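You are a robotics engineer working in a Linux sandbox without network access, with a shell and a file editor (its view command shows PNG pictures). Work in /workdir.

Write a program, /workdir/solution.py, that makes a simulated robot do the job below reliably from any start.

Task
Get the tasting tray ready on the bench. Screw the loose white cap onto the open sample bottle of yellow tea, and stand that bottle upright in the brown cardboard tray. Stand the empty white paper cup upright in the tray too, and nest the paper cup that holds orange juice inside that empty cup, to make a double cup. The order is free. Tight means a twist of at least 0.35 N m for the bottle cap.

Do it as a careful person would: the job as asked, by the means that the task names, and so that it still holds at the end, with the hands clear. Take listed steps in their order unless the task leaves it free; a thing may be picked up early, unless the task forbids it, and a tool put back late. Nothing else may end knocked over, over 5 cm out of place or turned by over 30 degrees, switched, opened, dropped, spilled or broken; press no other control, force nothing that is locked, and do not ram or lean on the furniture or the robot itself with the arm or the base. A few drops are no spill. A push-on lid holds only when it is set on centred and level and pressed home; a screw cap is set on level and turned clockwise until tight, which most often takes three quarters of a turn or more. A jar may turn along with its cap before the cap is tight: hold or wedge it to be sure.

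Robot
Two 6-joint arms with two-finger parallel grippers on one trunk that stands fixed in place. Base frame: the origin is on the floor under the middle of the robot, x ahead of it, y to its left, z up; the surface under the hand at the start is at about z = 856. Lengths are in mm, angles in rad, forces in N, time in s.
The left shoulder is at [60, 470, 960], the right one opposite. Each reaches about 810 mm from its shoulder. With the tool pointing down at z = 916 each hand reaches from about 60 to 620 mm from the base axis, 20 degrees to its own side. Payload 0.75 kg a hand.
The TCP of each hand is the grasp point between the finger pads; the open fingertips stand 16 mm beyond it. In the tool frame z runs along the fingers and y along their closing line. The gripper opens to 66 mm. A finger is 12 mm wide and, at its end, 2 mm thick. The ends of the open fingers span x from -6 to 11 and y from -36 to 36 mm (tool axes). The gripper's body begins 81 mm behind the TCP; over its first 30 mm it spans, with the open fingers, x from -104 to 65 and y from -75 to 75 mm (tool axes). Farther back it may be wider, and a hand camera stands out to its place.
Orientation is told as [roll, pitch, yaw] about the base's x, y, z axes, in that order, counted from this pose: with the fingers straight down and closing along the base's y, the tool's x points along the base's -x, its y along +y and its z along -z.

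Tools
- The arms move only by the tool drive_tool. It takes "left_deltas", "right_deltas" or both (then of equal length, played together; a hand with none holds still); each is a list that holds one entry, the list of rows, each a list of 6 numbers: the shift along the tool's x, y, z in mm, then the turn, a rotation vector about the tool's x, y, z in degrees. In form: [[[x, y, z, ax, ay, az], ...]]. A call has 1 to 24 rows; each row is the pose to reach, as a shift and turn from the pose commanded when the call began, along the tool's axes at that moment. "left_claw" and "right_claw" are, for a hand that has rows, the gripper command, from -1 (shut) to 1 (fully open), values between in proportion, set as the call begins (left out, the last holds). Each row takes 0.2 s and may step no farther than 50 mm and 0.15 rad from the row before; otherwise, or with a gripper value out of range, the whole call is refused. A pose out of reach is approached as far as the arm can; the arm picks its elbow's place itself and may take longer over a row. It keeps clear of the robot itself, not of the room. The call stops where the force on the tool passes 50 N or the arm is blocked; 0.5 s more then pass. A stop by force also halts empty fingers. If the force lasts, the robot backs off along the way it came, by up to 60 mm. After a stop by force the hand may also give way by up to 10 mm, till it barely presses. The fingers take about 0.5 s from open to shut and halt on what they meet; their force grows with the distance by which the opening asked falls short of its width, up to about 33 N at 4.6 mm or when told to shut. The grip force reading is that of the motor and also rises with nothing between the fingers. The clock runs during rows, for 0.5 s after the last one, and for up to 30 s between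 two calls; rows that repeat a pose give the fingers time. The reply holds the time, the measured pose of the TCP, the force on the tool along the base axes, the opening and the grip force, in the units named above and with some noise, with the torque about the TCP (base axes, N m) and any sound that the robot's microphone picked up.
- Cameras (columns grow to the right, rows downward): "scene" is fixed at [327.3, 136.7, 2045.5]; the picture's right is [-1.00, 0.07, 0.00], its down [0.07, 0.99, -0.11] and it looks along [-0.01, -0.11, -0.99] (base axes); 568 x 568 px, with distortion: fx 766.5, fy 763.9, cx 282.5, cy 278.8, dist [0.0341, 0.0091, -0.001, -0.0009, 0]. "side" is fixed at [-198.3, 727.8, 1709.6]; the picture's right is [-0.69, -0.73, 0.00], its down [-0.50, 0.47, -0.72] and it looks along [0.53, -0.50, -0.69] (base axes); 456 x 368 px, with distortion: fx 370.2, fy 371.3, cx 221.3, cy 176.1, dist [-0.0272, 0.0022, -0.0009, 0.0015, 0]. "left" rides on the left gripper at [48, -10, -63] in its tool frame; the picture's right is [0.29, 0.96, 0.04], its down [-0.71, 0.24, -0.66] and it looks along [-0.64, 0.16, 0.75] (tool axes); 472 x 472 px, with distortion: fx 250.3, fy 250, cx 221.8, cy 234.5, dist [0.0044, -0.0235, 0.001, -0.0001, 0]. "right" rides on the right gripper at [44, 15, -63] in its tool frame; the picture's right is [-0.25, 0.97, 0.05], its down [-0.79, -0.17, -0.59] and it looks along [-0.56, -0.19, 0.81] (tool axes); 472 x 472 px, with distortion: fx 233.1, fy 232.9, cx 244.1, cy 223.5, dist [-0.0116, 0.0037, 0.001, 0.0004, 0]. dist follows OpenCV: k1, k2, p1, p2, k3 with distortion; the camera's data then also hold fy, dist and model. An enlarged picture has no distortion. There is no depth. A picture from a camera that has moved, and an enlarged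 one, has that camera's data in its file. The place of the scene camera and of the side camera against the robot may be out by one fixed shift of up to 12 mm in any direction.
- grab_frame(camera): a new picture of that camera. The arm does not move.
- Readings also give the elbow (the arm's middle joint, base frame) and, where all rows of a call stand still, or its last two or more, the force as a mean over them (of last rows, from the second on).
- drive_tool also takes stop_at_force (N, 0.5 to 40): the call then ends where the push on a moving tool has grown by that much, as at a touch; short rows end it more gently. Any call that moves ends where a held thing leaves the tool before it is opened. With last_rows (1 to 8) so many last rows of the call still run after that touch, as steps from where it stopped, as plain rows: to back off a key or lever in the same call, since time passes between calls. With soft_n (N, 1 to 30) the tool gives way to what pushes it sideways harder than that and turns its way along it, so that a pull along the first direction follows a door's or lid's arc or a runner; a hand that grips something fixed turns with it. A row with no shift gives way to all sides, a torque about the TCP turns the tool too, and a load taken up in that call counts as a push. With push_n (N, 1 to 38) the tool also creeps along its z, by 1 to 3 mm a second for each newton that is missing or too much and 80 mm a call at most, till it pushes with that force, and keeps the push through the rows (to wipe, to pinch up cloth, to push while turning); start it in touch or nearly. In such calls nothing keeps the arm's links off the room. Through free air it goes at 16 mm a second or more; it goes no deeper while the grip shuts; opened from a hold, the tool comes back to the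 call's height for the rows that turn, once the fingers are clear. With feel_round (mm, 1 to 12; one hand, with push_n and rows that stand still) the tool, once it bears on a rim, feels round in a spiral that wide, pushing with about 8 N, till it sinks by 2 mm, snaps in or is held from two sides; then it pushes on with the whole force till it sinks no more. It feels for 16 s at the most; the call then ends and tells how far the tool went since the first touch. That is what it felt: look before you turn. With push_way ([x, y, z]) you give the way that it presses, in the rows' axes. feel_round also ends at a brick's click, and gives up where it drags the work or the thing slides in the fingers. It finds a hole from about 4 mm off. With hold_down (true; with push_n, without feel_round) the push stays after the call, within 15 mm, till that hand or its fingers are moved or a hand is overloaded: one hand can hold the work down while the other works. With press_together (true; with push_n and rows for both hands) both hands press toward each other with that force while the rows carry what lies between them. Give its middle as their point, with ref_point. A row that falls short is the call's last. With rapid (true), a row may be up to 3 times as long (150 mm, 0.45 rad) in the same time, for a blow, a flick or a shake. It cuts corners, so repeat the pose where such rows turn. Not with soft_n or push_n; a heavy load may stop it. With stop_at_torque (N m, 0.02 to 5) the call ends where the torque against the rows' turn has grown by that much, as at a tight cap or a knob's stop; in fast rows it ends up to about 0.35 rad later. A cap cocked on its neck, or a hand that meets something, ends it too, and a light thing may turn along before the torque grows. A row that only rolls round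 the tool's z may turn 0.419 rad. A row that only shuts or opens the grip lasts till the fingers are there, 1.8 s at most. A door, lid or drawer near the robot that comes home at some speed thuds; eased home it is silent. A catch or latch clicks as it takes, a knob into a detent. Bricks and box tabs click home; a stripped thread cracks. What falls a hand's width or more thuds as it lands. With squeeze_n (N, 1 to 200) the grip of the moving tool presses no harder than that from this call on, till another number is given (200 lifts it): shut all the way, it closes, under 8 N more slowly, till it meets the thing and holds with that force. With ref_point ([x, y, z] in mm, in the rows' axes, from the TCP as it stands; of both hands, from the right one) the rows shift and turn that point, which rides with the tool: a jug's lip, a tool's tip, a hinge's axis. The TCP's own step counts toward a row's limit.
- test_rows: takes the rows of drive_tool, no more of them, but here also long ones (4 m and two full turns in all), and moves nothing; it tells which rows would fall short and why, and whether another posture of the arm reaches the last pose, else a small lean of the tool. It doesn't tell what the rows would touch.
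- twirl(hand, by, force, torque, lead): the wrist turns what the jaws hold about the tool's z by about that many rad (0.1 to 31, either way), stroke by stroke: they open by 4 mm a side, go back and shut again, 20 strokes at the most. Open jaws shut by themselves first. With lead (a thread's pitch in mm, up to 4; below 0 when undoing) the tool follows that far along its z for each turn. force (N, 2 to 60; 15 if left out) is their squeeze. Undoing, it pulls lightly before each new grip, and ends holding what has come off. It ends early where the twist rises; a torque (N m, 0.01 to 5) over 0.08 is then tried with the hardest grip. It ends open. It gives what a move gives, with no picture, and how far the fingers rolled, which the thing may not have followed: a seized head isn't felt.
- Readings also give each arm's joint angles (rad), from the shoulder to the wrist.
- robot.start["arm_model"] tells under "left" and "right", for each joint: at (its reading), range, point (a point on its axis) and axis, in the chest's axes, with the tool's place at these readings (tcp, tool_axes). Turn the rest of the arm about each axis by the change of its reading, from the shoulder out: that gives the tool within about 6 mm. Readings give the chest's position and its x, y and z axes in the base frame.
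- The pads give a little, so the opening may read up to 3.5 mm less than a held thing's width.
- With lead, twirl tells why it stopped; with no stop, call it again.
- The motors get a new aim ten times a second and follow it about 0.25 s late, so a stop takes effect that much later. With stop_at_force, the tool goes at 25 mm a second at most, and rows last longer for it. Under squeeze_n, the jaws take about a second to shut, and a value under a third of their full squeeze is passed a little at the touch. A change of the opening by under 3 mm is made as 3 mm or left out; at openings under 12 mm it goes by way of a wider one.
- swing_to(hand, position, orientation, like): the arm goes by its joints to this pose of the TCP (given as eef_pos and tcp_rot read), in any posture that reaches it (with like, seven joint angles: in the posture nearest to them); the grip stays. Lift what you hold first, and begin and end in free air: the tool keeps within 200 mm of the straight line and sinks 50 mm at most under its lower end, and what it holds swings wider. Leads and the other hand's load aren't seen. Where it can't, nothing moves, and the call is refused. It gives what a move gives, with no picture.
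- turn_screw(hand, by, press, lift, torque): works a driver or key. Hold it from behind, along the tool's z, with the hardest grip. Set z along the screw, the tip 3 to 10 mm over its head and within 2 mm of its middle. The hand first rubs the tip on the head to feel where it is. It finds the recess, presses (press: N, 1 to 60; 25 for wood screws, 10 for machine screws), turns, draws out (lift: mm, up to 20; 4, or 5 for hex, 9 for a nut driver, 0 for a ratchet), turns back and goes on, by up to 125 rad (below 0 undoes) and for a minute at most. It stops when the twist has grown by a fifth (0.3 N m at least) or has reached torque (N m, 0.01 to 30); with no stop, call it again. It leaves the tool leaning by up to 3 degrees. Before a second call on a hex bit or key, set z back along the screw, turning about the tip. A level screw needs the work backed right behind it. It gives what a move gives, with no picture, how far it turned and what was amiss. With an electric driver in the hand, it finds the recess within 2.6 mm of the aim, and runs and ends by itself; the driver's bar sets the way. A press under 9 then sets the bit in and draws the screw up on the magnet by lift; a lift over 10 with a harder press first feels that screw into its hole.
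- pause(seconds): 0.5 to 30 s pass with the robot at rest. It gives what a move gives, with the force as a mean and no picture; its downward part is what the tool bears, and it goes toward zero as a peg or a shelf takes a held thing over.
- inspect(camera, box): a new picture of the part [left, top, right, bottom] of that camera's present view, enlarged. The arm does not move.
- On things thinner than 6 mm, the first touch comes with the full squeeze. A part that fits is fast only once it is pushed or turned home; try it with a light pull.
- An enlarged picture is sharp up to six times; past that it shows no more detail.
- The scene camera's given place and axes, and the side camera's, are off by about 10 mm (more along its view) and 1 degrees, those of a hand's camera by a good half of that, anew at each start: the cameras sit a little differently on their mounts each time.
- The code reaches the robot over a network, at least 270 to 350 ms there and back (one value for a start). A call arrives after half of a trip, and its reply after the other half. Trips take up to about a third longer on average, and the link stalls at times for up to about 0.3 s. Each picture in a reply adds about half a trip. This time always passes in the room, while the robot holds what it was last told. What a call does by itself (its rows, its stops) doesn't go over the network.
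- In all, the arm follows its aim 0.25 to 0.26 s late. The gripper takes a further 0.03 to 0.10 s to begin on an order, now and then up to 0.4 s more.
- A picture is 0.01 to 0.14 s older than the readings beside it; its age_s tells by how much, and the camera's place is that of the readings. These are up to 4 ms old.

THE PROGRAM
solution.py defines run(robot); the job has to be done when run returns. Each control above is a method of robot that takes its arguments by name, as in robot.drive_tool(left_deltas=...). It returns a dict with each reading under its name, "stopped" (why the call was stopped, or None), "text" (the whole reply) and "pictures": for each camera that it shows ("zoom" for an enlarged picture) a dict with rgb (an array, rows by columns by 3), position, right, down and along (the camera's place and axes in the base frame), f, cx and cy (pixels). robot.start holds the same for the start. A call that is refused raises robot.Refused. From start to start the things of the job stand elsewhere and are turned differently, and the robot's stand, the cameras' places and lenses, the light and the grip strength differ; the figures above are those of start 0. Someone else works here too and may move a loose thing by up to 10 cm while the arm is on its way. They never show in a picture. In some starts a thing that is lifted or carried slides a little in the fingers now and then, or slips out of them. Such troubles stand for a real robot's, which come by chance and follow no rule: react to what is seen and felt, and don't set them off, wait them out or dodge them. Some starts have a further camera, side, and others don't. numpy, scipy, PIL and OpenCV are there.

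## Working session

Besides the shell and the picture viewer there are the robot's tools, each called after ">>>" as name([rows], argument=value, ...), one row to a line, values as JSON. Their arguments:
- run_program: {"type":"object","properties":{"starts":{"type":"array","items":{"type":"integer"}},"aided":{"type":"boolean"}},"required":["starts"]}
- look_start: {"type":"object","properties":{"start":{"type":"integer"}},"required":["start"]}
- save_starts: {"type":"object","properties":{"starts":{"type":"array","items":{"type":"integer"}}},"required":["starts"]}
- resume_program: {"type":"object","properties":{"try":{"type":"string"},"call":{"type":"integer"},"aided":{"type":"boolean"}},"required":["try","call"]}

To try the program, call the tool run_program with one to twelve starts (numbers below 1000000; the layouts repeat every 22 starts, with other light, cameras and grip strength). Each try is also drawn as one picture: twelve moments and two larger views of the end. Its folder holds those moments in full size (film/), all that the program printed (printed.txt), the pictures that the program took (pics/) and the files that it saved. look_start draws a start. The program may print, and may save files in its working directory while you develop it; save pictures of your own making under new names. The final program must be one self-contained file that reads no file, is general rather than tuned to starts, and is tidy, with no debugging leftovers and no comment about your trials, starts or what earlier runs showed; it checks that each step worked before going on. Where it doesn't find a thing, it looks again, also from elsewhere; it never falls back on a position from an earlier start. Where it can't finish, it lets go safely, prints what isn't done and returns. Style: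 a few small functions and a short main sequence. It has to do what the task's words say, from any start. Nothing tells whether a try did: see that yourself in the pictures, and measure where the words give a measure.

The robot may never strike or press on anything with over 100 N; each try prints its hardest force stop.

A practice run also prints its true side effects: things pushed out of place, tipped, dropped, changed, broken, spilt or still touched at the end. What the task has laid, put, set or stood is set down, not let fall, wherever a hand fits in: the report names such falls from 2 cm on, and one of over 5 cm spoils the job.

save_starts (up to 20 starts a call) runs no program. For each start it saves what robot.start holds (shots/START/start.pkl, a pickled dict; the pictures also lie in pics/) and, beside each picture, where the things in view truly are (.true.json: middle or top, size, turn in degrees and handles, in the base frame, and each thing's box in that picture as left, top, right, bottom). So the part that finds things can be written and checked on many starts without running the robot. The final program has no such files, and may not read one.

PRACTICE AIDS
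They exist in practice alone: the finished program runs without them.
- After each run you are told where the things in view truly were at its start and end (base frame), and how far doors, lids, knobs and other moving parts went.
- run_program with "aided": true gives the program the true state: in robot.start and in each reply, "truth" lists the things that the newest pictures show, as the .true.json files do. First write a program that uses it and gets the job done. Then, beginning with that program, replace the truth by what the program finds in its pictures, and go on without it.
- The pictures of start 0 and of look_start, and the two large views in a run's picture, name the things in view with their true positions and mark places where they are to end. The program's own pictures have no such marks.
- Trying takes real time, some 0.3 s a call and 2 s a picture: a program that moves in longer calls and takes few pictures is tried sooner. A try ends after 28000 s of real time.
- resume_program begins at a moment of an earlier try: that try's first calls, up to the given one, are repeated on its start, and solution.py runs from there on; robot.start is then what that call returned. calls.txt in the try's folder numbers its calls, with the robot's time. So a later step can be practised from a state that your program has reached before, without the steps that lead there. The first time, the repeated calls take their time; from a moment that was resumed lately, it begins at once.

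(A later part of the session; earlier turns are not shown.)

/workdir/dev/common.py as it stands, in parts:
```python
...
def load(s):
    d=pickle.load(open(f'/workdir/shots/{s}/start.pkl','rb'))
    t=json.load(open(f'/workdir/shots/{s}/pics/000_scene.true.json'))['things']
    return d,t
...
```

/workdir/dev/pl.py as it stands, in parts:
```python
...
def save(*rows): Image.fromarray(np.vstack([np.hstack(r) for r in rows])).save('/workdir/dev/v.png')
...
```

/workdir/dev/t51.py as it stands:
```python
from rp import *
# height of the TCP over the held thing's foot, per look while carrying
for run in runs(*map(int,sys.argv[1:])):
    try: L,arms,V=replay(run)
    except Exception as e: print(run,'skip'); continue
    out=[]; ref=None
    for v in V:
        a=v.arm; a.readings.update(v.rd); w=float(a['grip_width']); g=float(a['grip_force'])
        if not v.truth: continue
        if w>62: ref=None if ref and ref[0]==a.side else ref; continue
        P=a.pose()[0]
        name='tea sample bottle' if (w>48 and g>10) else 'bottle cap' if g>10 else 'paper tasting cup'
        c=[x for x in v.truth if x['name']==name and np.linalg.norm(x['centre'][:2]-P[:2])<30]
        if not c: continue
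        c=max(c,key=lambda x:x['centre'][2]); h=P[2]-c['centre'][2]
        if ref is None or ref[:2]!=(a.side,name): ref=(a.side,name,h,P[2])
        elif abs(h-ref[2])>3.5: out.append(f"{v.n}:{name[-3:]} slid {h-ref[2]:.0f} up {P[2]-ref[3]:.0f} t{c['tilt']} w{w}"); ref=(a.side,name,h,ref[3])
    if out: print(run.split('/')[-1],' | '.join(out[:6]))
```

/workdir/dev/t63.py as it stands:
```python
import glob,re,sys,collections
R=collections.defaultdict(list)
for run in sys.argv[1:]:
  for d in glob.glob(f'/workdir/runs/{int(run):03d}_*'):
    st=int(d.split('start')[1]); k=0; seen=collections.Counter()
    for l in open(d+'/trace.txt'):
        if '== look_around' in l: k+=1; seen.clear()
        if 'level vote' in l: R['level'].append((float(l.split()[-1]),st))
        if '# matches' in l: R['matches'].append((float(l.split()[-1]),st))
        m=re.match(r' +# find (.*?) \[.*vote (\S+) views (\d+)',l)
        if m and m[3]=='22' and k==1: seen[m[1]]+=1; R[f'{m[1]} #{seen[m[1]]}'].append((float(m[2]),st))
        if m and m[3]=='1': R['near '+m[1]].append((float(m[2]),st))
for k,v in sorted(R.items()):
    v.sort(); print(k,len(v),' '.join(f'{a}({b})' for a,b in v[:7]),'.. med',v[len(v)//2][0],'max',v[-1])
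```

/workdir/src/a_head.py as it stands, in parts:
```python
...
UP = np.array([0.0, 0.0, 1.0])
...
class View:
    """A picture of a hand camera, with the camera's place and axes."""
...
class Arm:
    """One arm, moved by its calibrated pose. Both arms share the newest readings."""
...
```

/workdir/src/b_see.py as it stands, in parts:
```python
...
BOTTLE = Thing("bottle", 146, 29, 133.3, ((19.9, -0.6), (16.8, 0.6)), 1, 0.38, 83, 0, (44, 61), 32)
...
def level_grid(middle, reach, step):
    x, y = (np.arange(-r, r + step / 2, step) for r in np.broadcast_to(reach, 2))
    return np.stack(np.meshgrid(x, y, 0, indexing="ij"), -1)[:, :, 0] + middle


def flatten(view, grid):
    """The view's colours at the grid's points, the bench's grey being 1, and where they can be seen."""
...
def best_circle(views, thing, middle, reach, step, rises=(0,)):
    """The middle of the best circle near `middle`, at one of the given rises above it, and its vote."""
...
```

>>> run_program(starts=[160,161,162,163,164,165,166,167,168,169,170,171], aided=true)

```text
start 160: the program ran to its end; ended at 483 s after 275 calls; force stops 0; side effects: none; picture: runs/069_start160/film.png
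truly, at the start (base frame, mm): tea sample bottle middle [468.0, 163.0, 925.0], turned 158.0 degrees; delivery tray top [431.0, -51.0, 856.0], turned 14.0 degrees; paper tasting cup middle [306.0, -321.0, 885.0], turned -151.0 degrees; paper tasting cup middle [406.0, -323.0, 885.0], turned 122.0 degrees; bottle cap middle [340.0, 69.0, 860.0], turned -90.0 degrees; cardboard delivery tray middle [431.0, -51.0, 880.0], turned 14.0 degrees; stationery drawer middle [374.0, 45.0, 725.0], slid to 0.0 (shut 0.0, open 330.0); delivery card middle [557.0, -239.0, 852.0], turned -128.0 degrees; spares drawer middle [385.0, -349.0, 725.0], slid to 0.0 (shut 0.0, open 330.0); kitchen scale tare button middle [624.0, -178.0, 870.0], slid to -0.0 (shut 0.0, open 2.0); sponge middle [544.0, -461.0, 868.0]
truly, at the end (base frame, mm): tea sample bottle middle [369.0, -40.0, 929.0], turned -176.0 degrees; delivery tray top [431.0, -51.0, 856.0], turned 14.0 degrees; paper tasting cup middle [466.0, -71.0, 889.0], turned -91.0 degrees; paper tasting cup middle [466.0, -71.0, 914.0], turned 171.0 degrees; bottle cap middle [369.0, -40.0, 997.0], turned 63.0 degrees; bottle cap middle [586.0, 561.0, 1044.0], turned -98.0 degrees; sponge middle [544.0, -461.0, 868.0]; tag drawer middle [362.0, 438.0, 725.0], slid to 0.0 (shut 0.0, open 330.0); spares drawer middle [385.0, -349.0, 725.0], slid to 0.0 (shut 0.0, open 330.0); orange juice bottle middle [586.0, 561.0, 950.0], turned -98.0 degrees; oolong tea bottle middle [629.0, 462.0, 953.0], turned -88.0 degrees; delivery card middle [557.0, -239.0, 852.0], turned -128.0 degrees; cardboard delivery tray middle [431.0, -51.0, 880.0], turned 14.0 degrees
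truly, parts that move: stationery drawer slides from 0 (shut) to 330 (open) mm: 0 at the start, 0 to 0 on the way, 0 at the end; spares drawer slides from 0 (shut) to 330 (open) mm: 0 at the start, 0 to 0 on the way, 0 at the end; kitchen scale tare button slides from 0 (shut) to 2 (open) mm: -0 at the start, -0 to -0 on the way, -0 at the end; tag drawer slides from 0 (shut) to 330 (open) mm: 0 at the start, 0 to 0 on the way, 0 at the end; print button slides from 0 (shut) to 3 (open) mm: -0 at the start, -0 to -0 on the way, -0 at the end; power button slides from 0 (shut) to 3 (open) mm: -0 at the start, -0 to -0 on the way, -0 at the end; sticker roll lid turns from 0 (shut) to 105 (open) degrees: -0 at the start, -0 to -0 on the way, -0 at the end

start 161: the program ran to its end; ended at 518 s after 291 calls; force stops 0; side effects: none; picture: runs/069_start161/film.png
truly, at the start (base frame, mm): tea sample bottle middle [408.0, 239.0, 941.0], turned -172.0 degrees; delivery tray top [481.0, -41.0, 872.0], turned -4.0 degrees; paper tasting cup middle [315.0, -212.0, 901.0], turned -86.0 degrees; paper tasting cup middle [423.0, -176.0, 901.0], turned -20.0 degrees; cardboard delivery tray middle [481.0, -41.0, 896.0], turned -4.0 degrees; bottle cap middle [431.0, 152.0, 876.0], turned -141.0 degrees; delivery card middle [578.0, -214.0, 868.0], turned -52.0 degrees; bottle cap middle [688.0, 561.0, 1061.0], turned -105.0 degrees; spares drawer middle [381.0, -319.0, 742.0], slid to 0.0 (shut 0.0, open 330.0)
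truly, at the end (base frame, mm): tea sample bottle middle [428.0, -3.0, 945.0], turned 170.0 degrees; delivery tray top [481.0, -41.0, 872.0], turned -4.0 degrees; paper tasting cup middle [505.0, -82.0, 905.0], turned -64.0 degrees; paper tasting cup middle [505.0, -82.0, 929.0], turned -33.0 degrees; spares drawer middle [381.0, -319.0, 742.0], slid to 0.0 (shut 0.0, open 330.0); sponge middle [553.0, -521.0, 884.0]; bottle cap middle [428.0, -3.0, 1013.0], turned 136.0 degrees; tag drawer middle [450.0, 465.0, 742.0], slid to 0.0 (shut 0.0, open 330.0)
truly, parts that move: spares drawer slides from 0 (shut) to 330 (open) mm: 0 at the start, 0 to 0 on the way, 0 at the end; tag drawer slides from 0 (shut) to 330 (open) mm: 0 at the start, 0 to 0 on the way, 0 at the end; kitchen scale tare button slides from 0 (shut) to 2 (open) mm: -0 at the start, -0 to -0 on the way, -0 at the end; print button slides from 0 (shut) to 3 (open) mm: -0 at the start, -0 to -0 on the way, -0 at the end; power button slides from 0 (shut) to 3 (open) mm: -0 at the start, -0 to -0 on the way, -0 at the end; stationery drawer slides from 0 (shut) to 330 (open) mm: 0 at the start, 0 to 0 on the way, 0 at the end

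start 162: the program ran to its end; ended at 616 s after 355 calls; force stops 0; side effects: none; picture: runs/069_start162/film.png
truly, at the start (base frame, mm): tea sample bottle middle [509.0, 213.0, 931.0], turned -177.0 degrees; delivery tray top [442.0, -56.0, 862.0], turned 11.0 degrees; paper tasting cup middle [329.0, -224.0, 891.0], turned 103.0 degrees; paper tasting cup middle [443.0, -273.0, 891.0], turned -55.0 degrees; bottle cap middle [617.0, 675.0, 1055.0], turned -76.0 degrees; bottle cap middle [595.0, 575.0, 1050.0], turned -101.0 degrees; cardboard delivery tray middle [442.0, -56.0, 885.0], turned 11.0 degrees; peach tea bottle middle [617.0, 675.0, 959.0], turned -76.0 degrees; orange juice bottle middle [595.0, 575.0, 957.0], turned -101.0 degrees; bottle cap middle [634.0, 474.0, 1055.0], turned -91.0 degrees; delivery card middle [532.0, -195.0, 858.0], turned -86.0 degrees; bottle cap middle [325.0, 171.0, 866.0], turned -103.0 degrees; oolong tea bottle middle [634.0, 474.0, 959.0], turned -91.0 degrees; stationery drawer middle [361.0, 68.0, 731.0], slid to 0.0 (shut 0.0, open 330.0); tag drawer middle [366.0, 461.0, 731.0], slid to 0.0 (shut 0.0, open 330.0); spares drawer middle [356.0, -326.0, 731.0], slid to 0.0 (shut 0.0, open 330.0)
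truly, at the end (base frame, mm): tea sample bottle middle [382.0, -43.0, 935.0], turned 173.0 degrees; delivery tray top [442.0, -56.0, 862.0], turned 11.0 degrees; paper tasting cup middle [485.0, -73.0, 895.0], turned 153.0 degrees; paper tasting cup middle [485.0, -73.0, 919.0], turned -6.0 degrees; bottle cap middle [382.0, -43.0, 1003.0], turned -35.0 degrees; bottle cap middle [634.0, 474.0, 1055.0], turned -91.0 degrees; bottle cap middle [595.0, 575.0, 1050.0], turned -101.0 degrees; spares drawer middle [356.0, -326.0, 731.0], slid to 0.0 (shut 0.0, open 330.0); tag drawer middle [366.0, 461.0, 731.0], slid to 0.0 (shut 0.0, open 330.0); delivery card middle [532.0, -195.0, 858.0], turned -86.0 degrees; oolong tea bottle middle [634.0, 474.0, 959.0], turned -91.0 degrees; sponge middle [586.0, -494.0, 874.0]; orange juice bottle middle [595.0, 575.0, 957.0], turned -101.0 degrees; cardboard delivery tray middle [442.0, -56.0, 885.0], turned 11.0 degrees
truly, parts that move: stationery drawer slides from 0 (shut) to 330 (open) mm: 0 at the start, 0 to 0 on the way, 0 at the end; tag drawer slides from 0 (shut) to 330 (open) mm: 0 at the start, 0 to 0 on the way, 0 at the end; spares drawer slides from 0 (shut) to 330 (open) mm: 0 at the start, 0 to 0 on the way, 0 at the end; kitchen scale tare button slides from 0 (shut) to 2 (open) mm: -0 at the start, -0 to -0 on the way, -0 at the end; power button slides from 0 (shut) to 3 (open) mm: -0 at the start, -0 to -0 on the way, -0 at the end; print button slides from 0 (shut) to 3 (open) mm: -0 at the start, -0 to -0 on the way, -0 at the end; sticker roll lid turns from 0 (shut) to 105 (open) degrees: -0 at the start, -0 to -0 on the way, -0 at the end
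setback: the empty cup is not where it was expected

start 163: the program ran to its end; ended at 523 s after 297 calls; force stops 0; side effects: none; picture: runs/069_start163/film.png
truly, at the start (base frame, mm): tea sample bottle middle [421.0, 242.0, 923.0], turned 73.0 degrees; delivery tray top [488.0, -48.0, 854.0], turned 5.0 degrees; paper tasting cup middle [465.0, -242.0, 883.0], turned 71.0 degrees; paper tasting cup middle [365.0, -272.0, 883.0], turned 148.0 degrees; bottle cap middle [347.0, 79.0, 858.0], turned -148.0 degrees; cardboard delivery tray middle [488.0, -48.0, 878.0], turned 5.0 degrees; delivery card middle [590.0, -222.0, 850.0], turned -85.0 degrees; stationery drawer middle [410.0, 62.0, 724.0], slid to 0.0 (shut 0.0, open 330.0); spares drawer middle [403.0, -331.0, 724.0], slid to 0.0 (shut 0.0, open 330.0)
truly, at the end (base frame, mm): tea sample bottle middle [426.0, -21.0, 927.0], turned 54.0 degrees; delivery tray top [488.0, -48.0, 854.0], turned 5.0 degrees; paper tasting cup middle [518.0, -80.0, 887.0], turned 77.0 degrees; paper tasting cup middle [518.0, -80.0, 912.0], turned 174.0 degrees; bottle cap middle [426.0, -21.0, 996.0], turned 3.0 degrees; spares drawer middle [403.0, -331.0, 724.0], slid to 0.0 (shut 0.0, open 330.0); sponge middle [585.0, -505.0, 866.0]; tag drawer middle [417.0, 455.0, 724.0], slid to 0.0 (shut 0.0, open 330.0)
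truly, parts that move: stationery drawer slides from 0 (shut) to 330 (open) mm: 0 at the start, 0 to 0 on the way, 0 at the end; spares drawer slides from 0 (shut) to 330 (open) mm: 0 at the start, 0 to 0 on the way, 0 at the end; tag drawer slides from 0 (shut) to 330 (open) mm: 0 at the start, 0 to 0 on the way, 0 at the end; kitchen scale tare button slides from 0 (shut) to 2 (open) mm: -0 at the start, -0 to -0 on the way, -0 at the end; print button slides from 0 (shut) to 3 (open) mm: -0 at the start, -0 to -0 on the way, -0 at the end; power button slides from 0 (shut) to 3 (open) mm: -0 at the start, -0 to -0 on the way, -0 at the end; sticker roll lid turns from 0 (shut) to 105 (open) degrees: -0 at the start, -0 to -0 on the way, -0 at the end

start 164: the program ran to its end; ended at 466 s after 266 calls; force stops 0; side effects: none; picture: runs/069_start164/film.png
truly, at the start (base frame, mm): tea sample bottle middle [500.0, 226.0, 936.0], turned 14.0 degrees; delivery tray top [431.0, -5.0, 866.0], turned 9.0 degrees; paper tasting cup middle [405.0, -178.0, 896.0], turned -143.0 degrees; paper tasting cup middle [376.0, -257.0, 896.0], turned 66.0 degrees; bottle cap middle [581.0, 651.0, 1055.0], turned -100.0 degrees; bottle cap middle [600.0, 751.0, 1060.0], turned -75.0 degrees; orange juice bottle middle [581.0, 651.0, 961.0], turned -100.0 degrees; peach tea bottle middle [600.0, 751.0, 964.0], turned -75.0 degrees; cardboard delivery tray middle [431.0, -5.0, 890.0], turned 9.0 degrees; delivery card middle [546.0, -149.0, 862.0], turned -74.0 degrees; spares drawer middle [360.0, -254.0, 736.0], slid to 0.0 (shut 0.0, open 330.0); tag drawer middle [354.0, 532.0, 736.0], slid to 0.0 (shut 0.0, open 330.0)
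truly, at the end (base frame, mm): tea sample bottle middle [458.0, 35.0, 939.0], turned -22.0 degrees; delivery tray top [431.0, -5.0, 866.0], turned 9.0 degrees; paper tasting cup middle [381.0, -40.0, 899.0], turned -131.0 degrees; paper tasting cup middle [381.0, -40.0, 924.0], turned 81.0 degrees; bottle cap middle [458.0, 35.0, 1008.0], turned -60.0 degrees; spares drawer middle [360.0, -254.0, 736.0], slid to 0.0 (shut 0.0, open 330.0); sponge middle [596.0, -432.0, 879.0]; tag drawer middle [354.0, 532.0, 736.0], slid to 0.0 (shut 0.0, open 330.0); bottle cap middle [581.0, 651.0, 1055.0], turned -100.0 degrees
truly, parts that move: spares drawer slides from 0 (shut) to 330 (open) mm: 0 at the start, 0 to 0 on the way, 0 at the end; tag drawer slides from 0 (shut) to 330 (open) mm: 0 at the start, 0 to 0 on the way, 0 at the end; stationery drawer slides from 0 (shut) to 330 (open) mm: 0 at the start, 0 to 0 on the way, 0 at the end; kitchen scale tare button slides from 0 (shut) to 2 (open) mm: -0 at the start, -0 to -0 on the way, -0 at the end; print button slides from 0 (shut) to 3 (open) mm: -0 at the start, -0 to -0 on the way, -0 at the end; power button slides from 0 (shut) to 3 (open) mm: -0 at the start, -0 to -0 on the way, -0 at the end; sticker roll lid turns from 0 (shut) to 105 (open) degrees: -0 at the start, -0 to -0 on the way, -0 at the end

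start 165: the program ran to its end; ended at 493 s after 276 calls; force stops 0; side effects: none; picture: runs/069_start165/film.png
truly, at the start (base frame, mm): tea sample bottle middle [443.0, 237.0, 927.0], turned 87.0 degrees; delivery tray top [426.0, -15.0, 858.0], turned -5.0 degrees; paper tasting cup middle [354.0, -191.0, 887.0], turned 4.0 degrees; paper tasting cup middle [308.0, -252.0, 887.0], turned 83.0 degrees; bottle cap middle [605.0, 698.0, 1051.0], turned -75.0 degrees; bottle cap middle [584.0, 598.0, 1046.0], turned -100.0 degrees; cardboard delivery tray middle [426.0, -15.0, 880.0], turned -5.0 degrees; peach tea bottle middle [605.0, 698.0, 955.0], turned -75.0 degrees; orange juice bottle middle [584.0, 598.0, 953.0], turned -100.0 degrees; delivery card middle [569.0, -182.0, 854.0], turned -95.0 degrees; bottle cap middle [623.0, 498.0, 1051.0], turned -90.0 degrees; bottle cap middle [336.0, 129.0, 862.0], turned -97.0 degrees; oolong tea bottle middle [623.0, 498.0, 955.0], turned -90.0 degrees; sponge middle [491.0, -437.0, 870.0]; spares drawer middle [349.0, -303.0, 728.0], slid to 0.0 (shut 0.0, open 330.0); kitchen scale tare button middle [667.0, -196.0, 873.0], slid to -0.0 (shut 0.0, open 2.0)
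truly, at the end (base frame, mm): tea sample bottle middle [372.0, 18.0, 931.0], turned 67.0 degrees; delivery tray top [426.0, -15.0, 858.0], turned -5.0 degrees; paper tasting cup middle [459.0, -39.0, 891.0], turned 15.0 degrees; paper tasting cup middle [459.0, -39.0, 916.0], turned 88.0 degrees; sponge middle [491.0, -437.0, 870.0]; bottle cap middle [372.0, 18.0, 999.0], turned 21.0 degrees; bottle cap middle [623.0, 498.0, 1051.0], turned -90.0 degrees; bottle cap middle [584.0, 598.0, 1046.0], turned -100.0 degrees; spares drawer middle [349.0, -303.0, 728.0], slid to 0.0 (shut 0.0, open 330.0); tag drawer middle [355.0, 484.0, 728.0], slid to 0.0 (shut 0.0, open 330.0); oolong tea bottle middle [623.0, 498.0, 955.0], turned -90.0 degrees; orange juice bottle middle [584.0, 598.0, 953.0], turned -100.0 degrees
truly, parts that move: spares drawer slides from 0 (shut) to 330 (open) mm: 0 at the start, 0 to 0 on the way, 0 at the end; kitchen scale tare button slides from 0 (shut) to 2 (open) mm: -0 at the start, -0 to -0 on the way, -0 at the end; tag drawer slides from 0 (shut) to 330 (open) mm: 0 at the start, 0 to 0 on the way, 0 at the end; power button slides from 0 (shut) to 3 (open) mm: -0 at the start, -0 to -0 on the way, -0 at the end; print button slides from 0 (shut) to 3 (open) mm: -0 at the start, -0 to -0 on the way, -0 at the end; stationery drawer slides from 0 (shut) to 330 (open) mm: 0 at the start, 0 to 0 on the way, 0 at the end

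start 166: the program ran to its end; ended at 471 s after 271 calls; force stops 0; side effects: none; picture: runs/069_start166/film.png
truly, at the start (base frame, mm): tea sample bottle middle [404.0, 323.0, 941.0], turned 142.0 degrees; delivery tray top [422.0, 20.0, 872.0], turned 11.0 degrees; paper tasting cup middle [320.0, -220.0, 901.0], turned -152.0 degrees; paper tasting cup middle [474.0, -208.0, 901.0], turned -82.0 degrees; bottle cap middle [347.0, 212.0, 876.0], turned -72.0 degrees; cardboard delivery tray middle [422.0, 20.0, 896.0], turned 11.0 degrees; delivery card middle [559.0, -100.0, 867.0], turned -102.0 degrees; stationery drawer middle [343.0, 160.0, 741.0], slid to 0.0 (shut 0.0, open 330.0); spares drawer middle [336.0, -234.0, 741.0], slid to 0.0 (shut 0.0, open 330.0); sponge middle [478.0, -378.0, 884.0]
truly, at the end (base frame, mm): tea sample bottle middle [451.0, 56.0, 945.0], turned 135.0 degrees; delivery tray top [422.0, 20.0, 872.0], turned 11.0 degrees; paper tasting cup middle [368.0, -17.0, 905.0], turned -139.0 degrees; paper tasting cup middle [368.0, -17.0, 929.0], turned -58.0 degrees; sponge middle [478.0, -378.0, 884.0]; bottle cap middle [451.0, 57.0, 1013.0], turned 73.0 degrees; spares drawer middle [336.0, -234.0, 741.0], slid to 0.0 (shut 0.0, open 330.0)
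truly, parts that move: stationery drawer slides from 0 (shut) to 330 (open) mm: 0 at the start, 0 to 0 on the way, 0 at the end; spares drawer slides from 0 (shut) to 330 (open) mm: 0 at the start, 0 to 0 on the way, 0 at the end; print button slides from 0 (shut) to 3 (open) mm: -0 at the start, -0 to -0 on the way, -0 at the end; sticker roll lid turns from 0 (shut) to 105 (open) degrees: -0 at the start, -0 to -0 on the way, -0 at the end; kitchen scale tare button slides from 0 (shut) to 2 (open) mm: -0 at the start, -0 to -0 on the way, -0 at the end; power button slides from 0 (shut) to 3 (open) mm: -0 at the start, -0 to -0 on the way, -0 at the end; tag drawer slides from 0 (shut) to 330 (open) mm: 0 at the start, 0 to 0 on the way, 0 at the end

start 167: the program ran to its end; ended at 476 s after 292 calls; force stops 0; side effects: none; picture: runs/069_start167/film.png
truly, at the start (base frame, mm): tea sample bottle middle [461.0, 295.0, 937.0], turned -61.0 degrees; delivery tray top [460.0, 118.0, 868.0], turned 0.0 degrees; paper tasting cup middle [361.0, -103.0, 897.0], turned -177.0 degrees; paper tasting cup middle [332.0, -19.0, 897.0], turned -159.0 degrees; bottle cap middle [351.0, 245.0, 872.0], turned -126.0 degrees; cardboard delivery tray middle [460.0, 118.0, 893.0], turned 0.0 degrees; stationery drawer middle [389.0, 246.0, 737.0], slid to 0.0 (shut 0.0, open 330.0); delivery card middle [576.0, 23.0, 864.0], turned -101.0 degrees; spares drawer middle [376.0, -147.0, 737.0], slid to 0.0 (shut 0.0, open 330.0)
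truly, at the end (base frame, mm): tea sample bottle middle [500.0, 150.0, 941.0], turned -95.0 degrees; delivery tray top [460.0, 118.0, 868.0], turned 0.0 degrees; paper tasting cup middle [410.0, 85.0, 902.0], turned 155.0 degrees; paper tasting cup middle [410.0, 85.0, 926.0], turned -130.0 degrees; bottle cap middle [500.0, 150.0, 1010.0], turned -85.0 degrees; cardboard delivery tray middle [460.0, 118.0, 893.0], turned 0.0 degrees; sponge middle [580.0, -335.0, 880.0]; stationery drawer middle [389.0, 246.0, 737.0], slid to 0.0 (shut 0.0, open 330.0)
truly, parts that move: stationery drawer slides from 0 (shut) to 330 (open) mm: 0 at the start, 0 to 0 on the way, 0 at the end; spares drawer slides from 0 (shut) to 330 (open) mm: 0 at the start, 0 to 0 on the way, 0 at the end; sticker roll lid turns from 0 (shut) to 105 (open) degrees: -0 at the start, -0 to -0 on the way, -0 at the end; kitchen scale tare button slides from 0 (shut) to 2 (open) mm: -0 at the start, -0 to -0 on the way, -0 at the end; print button slides from 0 (shut) to 3 (open) mm: -0 at the start, -0 to -0 on the way, -0 at the end; power button slides from 0 (shut) to 3 (open) mm: -0 at the start, -0 to -0 on the way, -0 at the end; tag drawer slides from 0 (shut) to 330 (open) mm: 0 at the start, 0 to 0 on the way, 0 at the end

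start 168: the program ran to its end; ended at 481 s after 267 calls; force stops 0; side effects: none; picture: runs/069_start168/film.png
truly, at the start (base frame, mm): tea sample bottle middle [419.0, 33.0, 938.0], turned -65.0 degrees; delivery tray top [429.0, -100.0, 869.0], turned -12.0 degrees; paper tasting cup middle [348.0, -303.0, 898.0], turned -49.0 degrees; paper tasting cup middle [464.0, -321.0, 898.0], turned -125.0 degrees; bottle cap middle [612.0, 519.0, 1057.0], turned -101.0 degrees; bottle cap middle [651.0, 418.0, 1062.0], turned -91.0 degrees; orange juice bottle middle [612.0, 519.0, 963.0], turned -101.0 degrees; bottle cap middle [633.0, 618.0, 1062.0], turned -76.0 degrees; cardboard delivery tray middle [429.0, -100.0, 894.0], turned -12.0 degrees; oolong tea bottle middle [651.0, 418.0, 966.0], turned -91.0 degrees; peach tea bottle middle [633.0, 618.0, 966.0], turned -76.0 degrees; bottle cap middle [315.0, 37.0, 873.0], turned -108.0 degrees; tag drawer middle [382.0, 405.0, 738.0], slid to 0.0 (shut 0.0, open 330.0); delivery card middle [600.0, -230.0, 865.0], turned -99.0 degrees; spares drawer middle [372.0, -382.0, 738.0], slid to 0.0 (shut 0.0, open 330.0)
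truly, at the end (base frame, mm): tea sample bottle middle [381.0, -59.0, 942.0], turned -58.0 degrees; delivery tray top [429.0, -100.0, 869.0], turned -12.0 degrees; paper tasting cup middle [460.0, -134.0, 902.0], turned -10.0 degrees; paper tasting cup middle [460.0, -134.0, 926.0], turned -114.0 degrees; bottle cap middle [381.0, -59.0, 1010.0], turned -48.0 degrees; bottle cap middle [612.0, 519.0, 1057.0], turned -101.0 degrees; spares drawer middle [372.0, -382.0, 738.0], slid to 0.0 (shut 0.0, open 330.0); bottle cap middle [651.0, 418.0, 1062.0], turned -91.0 degrees; cardboard delivery tray middle [429.0, -100.0, 894.0], turned -12.0 degrees; tag drawer middle [382.0, 405.0, 738.0], slid to 0.0 (shut 0.0, open 330.0); orange juice bottle middle [612.0, 519.0, 963.0], turned -101.0 degrees; oolong tea bottle middle [651.0, 418.0, 966.0], turned -91.0 degrees
truly, parts that move: tag drawer slides from 0 (shut) to 330 (open) mm: 0 at the start, 0 to 0 on the way, 0 at the end; spares drawer slides from 0 (shut) to 330 (open) mm: 0 at the start, 0 to 0 on the way, 0 at the end; kitchen scale tare button slides from 0 (shut) to 2 (open) mm: -0 at the start, -0 to -0 on the way, -0 at the end; power button slides from 0 (shut) to 3 (open) mm: -0 at the start, -0 to -0 on the way, -0 at the end; stationery drawer slides from 0 (shut) to 330 (open) mm: 0 at the start, 0 to 0 on the way, 0 at the end; sticker roll lid turns from 0 (shut) to 105 (open) degrees: -0 at the start, -0 to -0 on the way, -0 at the end; print button slides from 0 (shut) to 3 (open) mm: -0 at the start, -0 to -0 on the way, -0 at the end

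start 169: the program ran to its end; ended at 520 s after 299 calls; force stops 0; side effects: none; picture: runs/069_start169/film.png
truly, at the start (base frame, mm): tea sample bottle middle [457.0, 242.0, 931.0], turned 174.0 degrees; delivery tray top [468.0, -20.0, 862.0], turned 10.0 degrees; paper tasting cup middle [356.0, -231.0, 891.0], turned 95.0 degrees; paper tasting cup middle [459.0, -155.0, 891.0], turned -9.0 degrees; bottle cap middle [586.0, 722.0, 1055.0], turned -71.0 degrees; bottle cap middle [573.0, 620.0, 1050.0], turned -96.0 degrees; peach tea bottle middle [586.0, 722.0, 959.0], turned -71.0 degrees; orange juice bottle middle [573.0, 620.0, 957.0], turned -96.0 degrees; cardboard delivery tray middle [468.0, -20.0, 885.0], turned 10.0 degrees; bottle cap middle [621.0, 524.0, 1055.0], turned -86.0 degrees; bottle cap middle [345.0, 177.0, 866.0], turned -130.0 degrees; oolong tea bottle middle [621.0, 524.0, 959.0], turned -86.0 degrees; delivery card middle [613.0, -188.0, 858.0], turned -81.0 degrees; stationery drawer middle [383.0, 95.0, 732.0], slid to 0.0 (shut 0.0, open 330.0); tag drawer middle [354.0, 488.0, 732.0], slid to 0.0 (shut 0.0, open 330.0); spares drawer middle [411.0, -297.0, 732.0], slid to 0.0 (shut 0.0, open 330.0)
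truly, at the end (base frame, mm): tea sample bottle middle [408.0, -4.0, 935.0], turned 163.0 degrees; delivery tray top [468.0, -20.0, 862.0], turned 10.0 degrees; paper tasting cup middle [511.0, -33.0, 895.0], turned 162.0 degrees; paper tasting cup middle [511.0, -33.0, 919.0], turned 2.0 degrees; bottle cap middle [621.0, 524.0, 1055.0], turned -86.0 degrees; bottle cap middle [408.0, -4.0, 1003.0], turned -57.0 degrees; bottle cap middle [573.0, 620.0, 1050.0], turned -96.0 degrees; tag drawer middle [354.0, 488.0, 732.0], slid to 0.0 (shut 0.0, open 330.0); spares drawer middle [411.0, -297.0, 732.0], slid to 0.0 (shut 0.0, open 330.0); oolong tea bottle middle [621.0, 524.0, 959.0], turned -86.0 degrees
truly, parts that move: stationery drawer slides from 0 (shut) to 330 (open) mm: 0 at the start, 0 to 0 on the way, 0 at the end; tag drawer slides from 0 (shut) to 330 (open) mm: 0 at the start, 0 to 0 on the way, 0 at the end; spares drawer slides from 0 (shut) to 330 (open) mm: 0 at the start, 0 to 0 on the way, 0 at the end; kitchen scale tare button slides from 0 (shut) to 2 (open) mm: -0 at the start, -0 to -0 on the way, -0 at the end; power button slides from 0 (shut) to 3 (open) mm: -0 at the start, -0 to -0 on the way, -0 at the end

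start 170: the program ran to its end; ended at 470 s after 260 calls; force stops 0; side effects: none; picture: runs/069_start170/film.png
truly, at the start (base frame, mm): tea sample bottle middle [481.0, 246.0, 940.0], turned 25.0 degrees; delivery tray top [524.0, 44.0, 871.0], turned 3.0 degrees; paper tasting cup middle [431.0, -138.0, 900.0], turned 176.0 degrees; paper tasting cup middle [404.0, -234.0, 900.0], turned -23.0 degrees; cardboard delivery tray middle [524.0, 44.0, 895.0], turned 3.0 degrees; bottle cap middle [603.0, 677.0, 1059.0], turned -93.0 degrees; bottle cap middle [611.0, 778.0, 1064.0], turned -68.0 degrees; bottle cap middle [391.0, 232.0, 875.0], turned -34.0 degrees; orange juice bottle middle [603.0, 677.0, 965.0], turned -93.0 degrees; bottle cap middle [654.0, 582.0, 1064.0], turned -83.0 degrees; peach tea bottle middle [611.0, 778.0, 968.0], turned -68.0 degrees; tag drawer middle [390.0, 535.0, 740.0], slid to 0.0 (shut 0.0, open 330.0)
truly, at the end (base frame, mm): tea sample bottle middle [559.0, 72.0, 944.0], turned -14.0 degrees; delivery tray top [524.0, 44.0, 871.0], turned 3.0 degrees; paper tasting cup middle [466.0, 18.0, 904.0], turned -162.0 degrees; paper tasting cup middle [466.0, 18.0, 927.0], turned -3.0 degrees; tag drawer middle [390.0, 535.0, 740.0], slid to 0.0 (shut 0.0, open 330.0); bottle cap middle [559.0, 72.0, 1012.0], turned 11.0 degrees
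truly, parts that move: tag drawer slides from 0 (shut) to 330 (open) mm: 0 at the start, 0 to 0 on the way, 0 at the end; spares drawer slides from 0 (shut) to 330 (open) mm: 0 at the start, 0 to 0 on the way, 0 at the end; stationery drawer slides from 0 (shut) to 330 (open) mm: 0 at the start, 0 to 0 on the way, 0 at the end; kitchen scale tare button slides from 0 (shut) to 2 (open) mm: -0 at the start, -0 to -0 on the way, -0 at the end; power button slides from 0 (shut) to 3 (open) mm: -0 at the start, -0 to -0 on the way, -0 at the end

start 171: the program ran to its end; ended at 460 s after 267 calls; force stops 0; side effects: none; picture: runs/069_start171/film.png
truly, at the start (base frame, mm): tea sample bottle middle [433.0, 310.0, 941.0], turned -131.0 degrees; delivery tray top [461.0, 19.0, 872.0], turned -13.0 degrees; paper tasting cup middle [373.0, -110.0, 901.0], turned -35.0 degrees; paper tasting cup middle [421.0, -179.0, 901.0], turned -118.0 degrees; bottle cap middle [334.0, 266.0, 876.0], turned -48.0 degrees; cardboard delivery tray middle [461.0, 19.0, 897.0], turned -13.0 degrees; delivery card middle [571.0, -162.0, 868.0], turned -78.0 degrees; stationery drawer middle [407.0, 158.0, 741.0], slid to 0.0 (shut 0.0, open 330.0); spares drawer middle [391.0, -235.0, 741.0], slid to 0.0 (shut 0.0, open 330.0)
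truly, at the end (base frame, mm): tea sample bottle middle [406.0, 63.0, 945.0], turned -161.0 degrees; delivery tray top [461.0, 19.0, 872.0], turned -13.0 degrees; paper tasting cup middle [485.0, -11.0, 905.0], turned 18.0 degrees; paper tasting cup middle [485.0, -11.0, 929.0], turned -113.0 degrees; bottle cap middle [406.0, 63.0, 1013.0], turned 8.0 degrees; sponge middle [530.0, -403.0, 884.0]; spares drawer middle [391.0, -235.0, 741.0], slid to 0.0 (shut 0.0, open 330.0)
truly, parts that move: stationery drawer slides from 0 (shut) to 330 (open) mm: 0 at the start, 0 to 0 on the way, 0 at the end; spares drawer slides from 0 (shut) to 330 (open) mm: 0 at the start, 0 to 0 on the way, 0 at the end; tag drawer slides from 0 (shut) to 330 (open) mm: 0 at the start, 0 to 0 on the way, 0 at the end; kitchen scale tare button slides from 0 (shut) to 2 (open) mm: -0 at the start, -0 to -0 on the way, -0 at the end; sticker roll lid turns from 0 (shut) to 105 (open) degrees: -0 at the start, -0 to -0 on the way, -0 at the end; print button slides from 0 (shut) to 3 (open) mm: -0 at the start, -0 to -0 on the way, -0 at the end; power button slides from 0 (shut) to 3 (open) mm: -0 at the start, -0 to -0 on the way, -0 at the end
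```

```bash
cd /workdir; cd dev; cat t58.py; python t58.py 69; echo ---; python t51.py 69; echo ---; cd ..; grep -h -c TROUBLE runs/069_*/trace.txt | tr '\n' ' '; python dev/t63.py 69
```

```text
from rp import *
for run in runs(*map(int,sys.argv[1:])):
    L=pickle.load(open(run+'/log.pkl','rb')); out=[]
    for i,(n,k,r) in enumerate(L):
        if 'left_deltas' in k:
            z=k['left_deltas'][0][-1]
            if z[-1]==2.5 and not any(z[:5]): out.append(f"{r['left_wrist_torque'][2]*100:.0f}"); w=r['left_grip_width']
            elif k.get('stop_at_torque',0)>.3 and r['stopped']: out.append(f"S{r['left_wrist_torque'][2]*100:.0f}")
    if out: print(run.split('/')[-1].replace('_start','/'),' '.join(out),f'w{w}',end=' | ')
069/160 S1 7 6 4 54 w38.1 | 069/161 S-57 51 60 107 w38.6 | 069/162 S-24 27 29 28 26 63 108 w38.3 | 069/163 S-11 13 19 21 18 23 77 w38.2 | 069/164 S-9 13 13 11 25 29 76 w38.2 | 069/165 S-11 10 5 14 66 w38.4 | 069/166 S-15 15 18 22 26 78 w38.2 | 069/167 S-8 12 14 13 63 w37.8 | 069/168 S-25 22 28 26 79 w38.5 | 069/169 S-7 8 6 8 4 25 66 w38.2 | 069/170 S-9 14 7 17 49 98 w38.0 | 069/171 S-34 35 28 74 71 69 52 56 82 w37.8 | ---
069_start161 143:cap slid -4 up 130 t0 w38.6
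069_start162 72:tle slid 22 up 27 t0 w51.3
069_start163 158:tle slid 48 up 85 t6 w50.6
069_start166 50:tle slid 32 up 32 t0 w54.0 | 122:cap slid 5 up 138 t0 w38.2
---
0 0 2 1 0 0 0 0 0 0 0 0 bottle #1 12 0.42(165) 0.61(164) 0.63(168) 0.66(162) 0.72(167) 0.74(171) 0.75(161) .. med 0.75 max (0.84, 166)
cap #1 12 0.85(165) 0.87(161) 0.91(160) 0.93(168) 0.94(164) 0.95(171) 0.96(163) .. med 0.96 max (0.97, 169)
double cup #1 12 0.13(160) 0.13(167) 0.13(170) 0.14(166) 0.14(169) 0.15(162) 0.16(165) .. med 0.16 max (0.25, 168)
double cup #2 12 0.11(169) 0.13(161) 0.13(162) 0.13(165) 0.15(164) 0.15(167) 0.15(170) .. med 0.15 max (0.2, 168)
double cup #3 12 0.11(170) 0.12(161) 0.12(164) 0.12(171) 0.13(160) 0.14(165) 0.14(166) .. med 0.14 max (0.16, 168)
empty cup #1 12 0.62(167) 0.64(164) 0.64(165) 0.64(170) 0.66(169) 0.67(166) 0.68(160) .. med 0.68 max (0.76, 163)
empty cup #2 6 0.59(165) 0.61(164) 0.67(170) 0.68(160) 0.68(163) 0.68(169) .. med 0.68 max (0.68, 169)
juice cup #1 12 0.62(167) 0.64(164) 0.64(165) 0.64(170) 0.66(169) 0.67(166) 0.68(160) .. med 0.68 max (0.76, 163)
juice cup #2 6 0.48(167) 0.58(166) 0.64(162) 0.65(161) 0.66(171) 0.68(168) .. med 0.65 max (0.68, 168)
level 12 0.92(165) 0.94(161) 0.95(164) 0.96(171) 0.97(163) 0.97(166) 0.97(167) .. med 0.97 max (0.98, 169)
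matches 12 2304.0(167) 2456.0(162) 2673.0(171) 2959.0(164) 2998.0(170) 3148.0(168) 3293.0(165) .. med 3293.0 max (3849.0, 160)
near bottle 62 0.36(171) 0.43(167) 0.47(171) 0.48(170) 0.54(164) 0.55(161) 0.57(165) .. med 0.76 max (1.05, 167)
near cap 20 0.88(161) 0.91(171) 0.93(164) 0.93(167) 0.94(165) 0.94(167) 0.95(167) .. med 0.97 max (0.98, 169)
near capped bottle 26 0.51(165) 0.56(163) 0.62(164) 0.64(163) 0.64(168) 0.67(162) 0.68(161) .. med 0.77 max (0.94, 168)
near double cup 12 0.54(162) 0.63(165) 0.65(167) 0.69(161) 0.7(171) 0.77(166) 0.78(169) .. med 0.78 max (0.88, 160)
near empty cup 37 0.12(162) 0.55(165) 0.6(169) 0.61(164) 0.61(166) 0.65(165) 0.68(162) .. med 0.82 max (0.92, 168)
near juice cup 12 0.51(167) 0.53(171) 0.58(165) 0.68(170) 0.69(160) 0.7(163) 0.7(164) .. med 0.7 max (0.81, 161)
```

```bash
cd /workdir; ls runs | tail -20; cat dev/x.sh; cat dev/e26.py; sed -n 1,12p runs/065_start101/trace.txt | cut -c1-200; grep -n "look_around\|TROUBLE" runs/065_start101/trace.txt | head -5; head -3 runs/065_start101/calls.txt
```

```text
067_start153
067_start154
067_start155
067_start156
067_start157
067_start158
067_start159
068_start154
069_start160
069_start161
069_start162
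069_start163
069_start164
069_start165
069_start166
069_start167
069_start168
069_start169
069_start170
069_start171
# x.sh experiment.py : build a dev program
cd /workdir; cat src/[a-y]_*.py dev/h.py dev/$1 src/z_dev.py > solution.py; python -c "exec(open('solution.py').read())"
def run(robot):
    arms,bench=which(robot,'0[45][18]_start*'); bench.tight=CAPPED in bench.feet
    tried(stand_bottle if bench.tight else close_bottle,bench,*arms); tried(clear_hands,bench,arms)
    del STEPS[2]
    work(bench,arms)
1 179.1 pause seconds=0.5
   # meeting [320. 130. 864.] 1.2
   # plan bottle [(np.float64(0.2), 15)]
   # == pick bottle
   # == travel
   # way 0.0 0
2 182.3 drive_tool left 10x[-156.3   26.   180.1   -2.9   16.7    3.4] -> [469.0, 301.2, 1054.8] F[-14.4, 5.8, -7.9] Tz-0.02 w65.9 g0.1
   # move err [3.6 5.2 4. ] q [-0.1  1.3 -0.1]
3 183.5 drive_tool left 2x[ 4.9 -9.   7.6 -0.7  1.   0.5] -> [466.1, 295.8, 1048.9] F[-1.4, 0.8, 3.9] Tz-0.03 w65.9 g0.1
   # move err [ 0.6 -0.2 -2.2] q [-0.1  1.3 -0. ]
4  grab_frame camera=left
   T bottle [461, 296, 937] yaw -61.0 tilt 0 foot 864.0
85:   # TROUBLE the cap is not where it was expected
95:   # == look_around
137:   # TROUBLE the bottle was not found
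141:   # == look_around
183:   # TROUBLE the bottle was not found
1 1.9 s drive_tool
2 2.3 s grab_frame
3 2.9 s grab_frame
```

```bash
cd /workdir; cat > dev/t74.py <<'E'
# bottle vote over heights in first surveys
import sys,glob,pickle
from PIL import Image
exec(''.join(open(f).read() for f in sorted(glob.glob('/workdir/src/[a-y]_*.py'))))
def note(*a): pass
rows=[]
for name in sys.argv[1:]:
    ref='/workdir/runs/'+name
    L=pickle.load(open(ref+'/log.pkl','rb')); B=pickle.load(open(ref+'/bench.pkl','rb'))
    class R: start=L[0][2]
    readings=dict(R.start); arms=[Arm(R,s,readings) for s in('left','right')]
    for a,e in zip(arms,np.load(ref+'/err.npy')): a.errors=e
    V=[]
    for n,kw,rep in L[1:34]:
        if n=='drive_tool': readings.update(rep)
        else: V.append(View(arms[kw['camera']=='right'],rep['pictures'][kw['camera']]))
    foot=B[sorted(B)[1]]['feet']['bottle']
    print(name,foot,[round(float(best_circle(V,BOTTLE,foot+(BOTTLE.mark+r)*UP,4,.5)[1]),2) for r in range(-5,6)])
    g=level_grid(foot+BOTTLE.mark*UP,28,.5); T=[np.uint8(np.clip(flatten(v,g)[0]*150,0,255)) for v in V]
    for t in T: t[56,[16,96]]=(255,0,0); t[[16,96],56]=(255,0,0)
    rows+=[np.hstack(T[::2]),np.hstack(T[1::2])]
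Image.fromarray(np.vstack(rows)).save('/workdir/dev/v.png')
E
python dev/t74.py 069_start165 069_start164 069_start171; python dev/t63.py 51 54 57 58 69 | grep "^bottle\|near bottle"; grep "find bottle\|T bottle\|# 8[0-9][0-9]" runs/069_start165/trace.txt | head; grep -B6 "find bottle.*vote 0.36" runs/069_start171/trace.txt | cut -c1-150
```

```text
069_start165 [451.35 237.6  854.  ] [0.13, 0.15, 0.18, 0.24, 0.32, 0.42, 0.54, 0.62, 0.65, 0.59, 0.49]
069_start164 [508.35 223.6  861.  ] [0.09, 0.13, 0.21, 0.32, 0.49, 0.62, 0.7, 0.7, 0.65, 0.55, 0.41]
069_start171 [439.6 305.6 865.5] [0.15, 0.2, 0.3, 0.46, 0.66, 0.76, 0.74, 0.66, 0.51, 0.39, 0.28]
bottle #1 49 0.42(165) 0.5(146) 0.59(121) 0.59(142) 0.61(164) 0.62(131) 0.62(143) .. med 0.76 max (0.92, 115)
near bottle 252 0.36(121) 0.36(171) 0.37(146) 0.38(129) 0.39(113) 0.4(146) 0.42(139) .. med 0.75 max (1.06, 131)
   T bottle [443, 237, 927] yaw 87.0 tilt 0 foot 854.0
   # 854.0 [ -0.4 230. ] [436.2 -11.4 854. ] [ 71.1 106.5]
   # find bottle [451.4 237.6 987.3] vote 0.42 views 22
   # find bottle [451.2 237.4 987.3] vote 0.62 views 1
   T bottle [443, 238, 927] yaw 87.0 tilt 0 foot 854.0
   T bottle [442, 239, 951] yaw 87.0 tilt 1 foot 877.0
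   T bottle [290, 229, 959] yaw 70.0 tilt 1 foot 885.0
   T bottle [292, 232, 927] yaw 70.0 tilt 1 foot 854.0
   T bottle [293, 232, 927] yaw 70.0 tilt 0 foot 854.0
   # find bottle [300.4 230.8 987.3] vote 0.77 views 1
   T bottle [334, 157, 941] yaw -157.0 tilt 0 foot 868.0
   T cap [328, 180, 1056] yaw 104.0 tilt 1 foot 1048.0
91 158.2 drive_tool left 2x[-1.  -0.5 -3.8  0.2 -0.2 -0.1] -> [333.2, 183.3, 1066.7] F[-7.8, 10.9, -8.8] Tz-0.05 w38.0 g30.8
   # move err [-0.6 -1.  -0.2] q [-0.1  1.7  2.6]
92  grab_frame camera=left
   T cap [328, 180, 1058] yaw 104.0 tilt 1 foot 1049.0
   # find bottle [338.3 152.  998.8] vote 0.36 views 1
```

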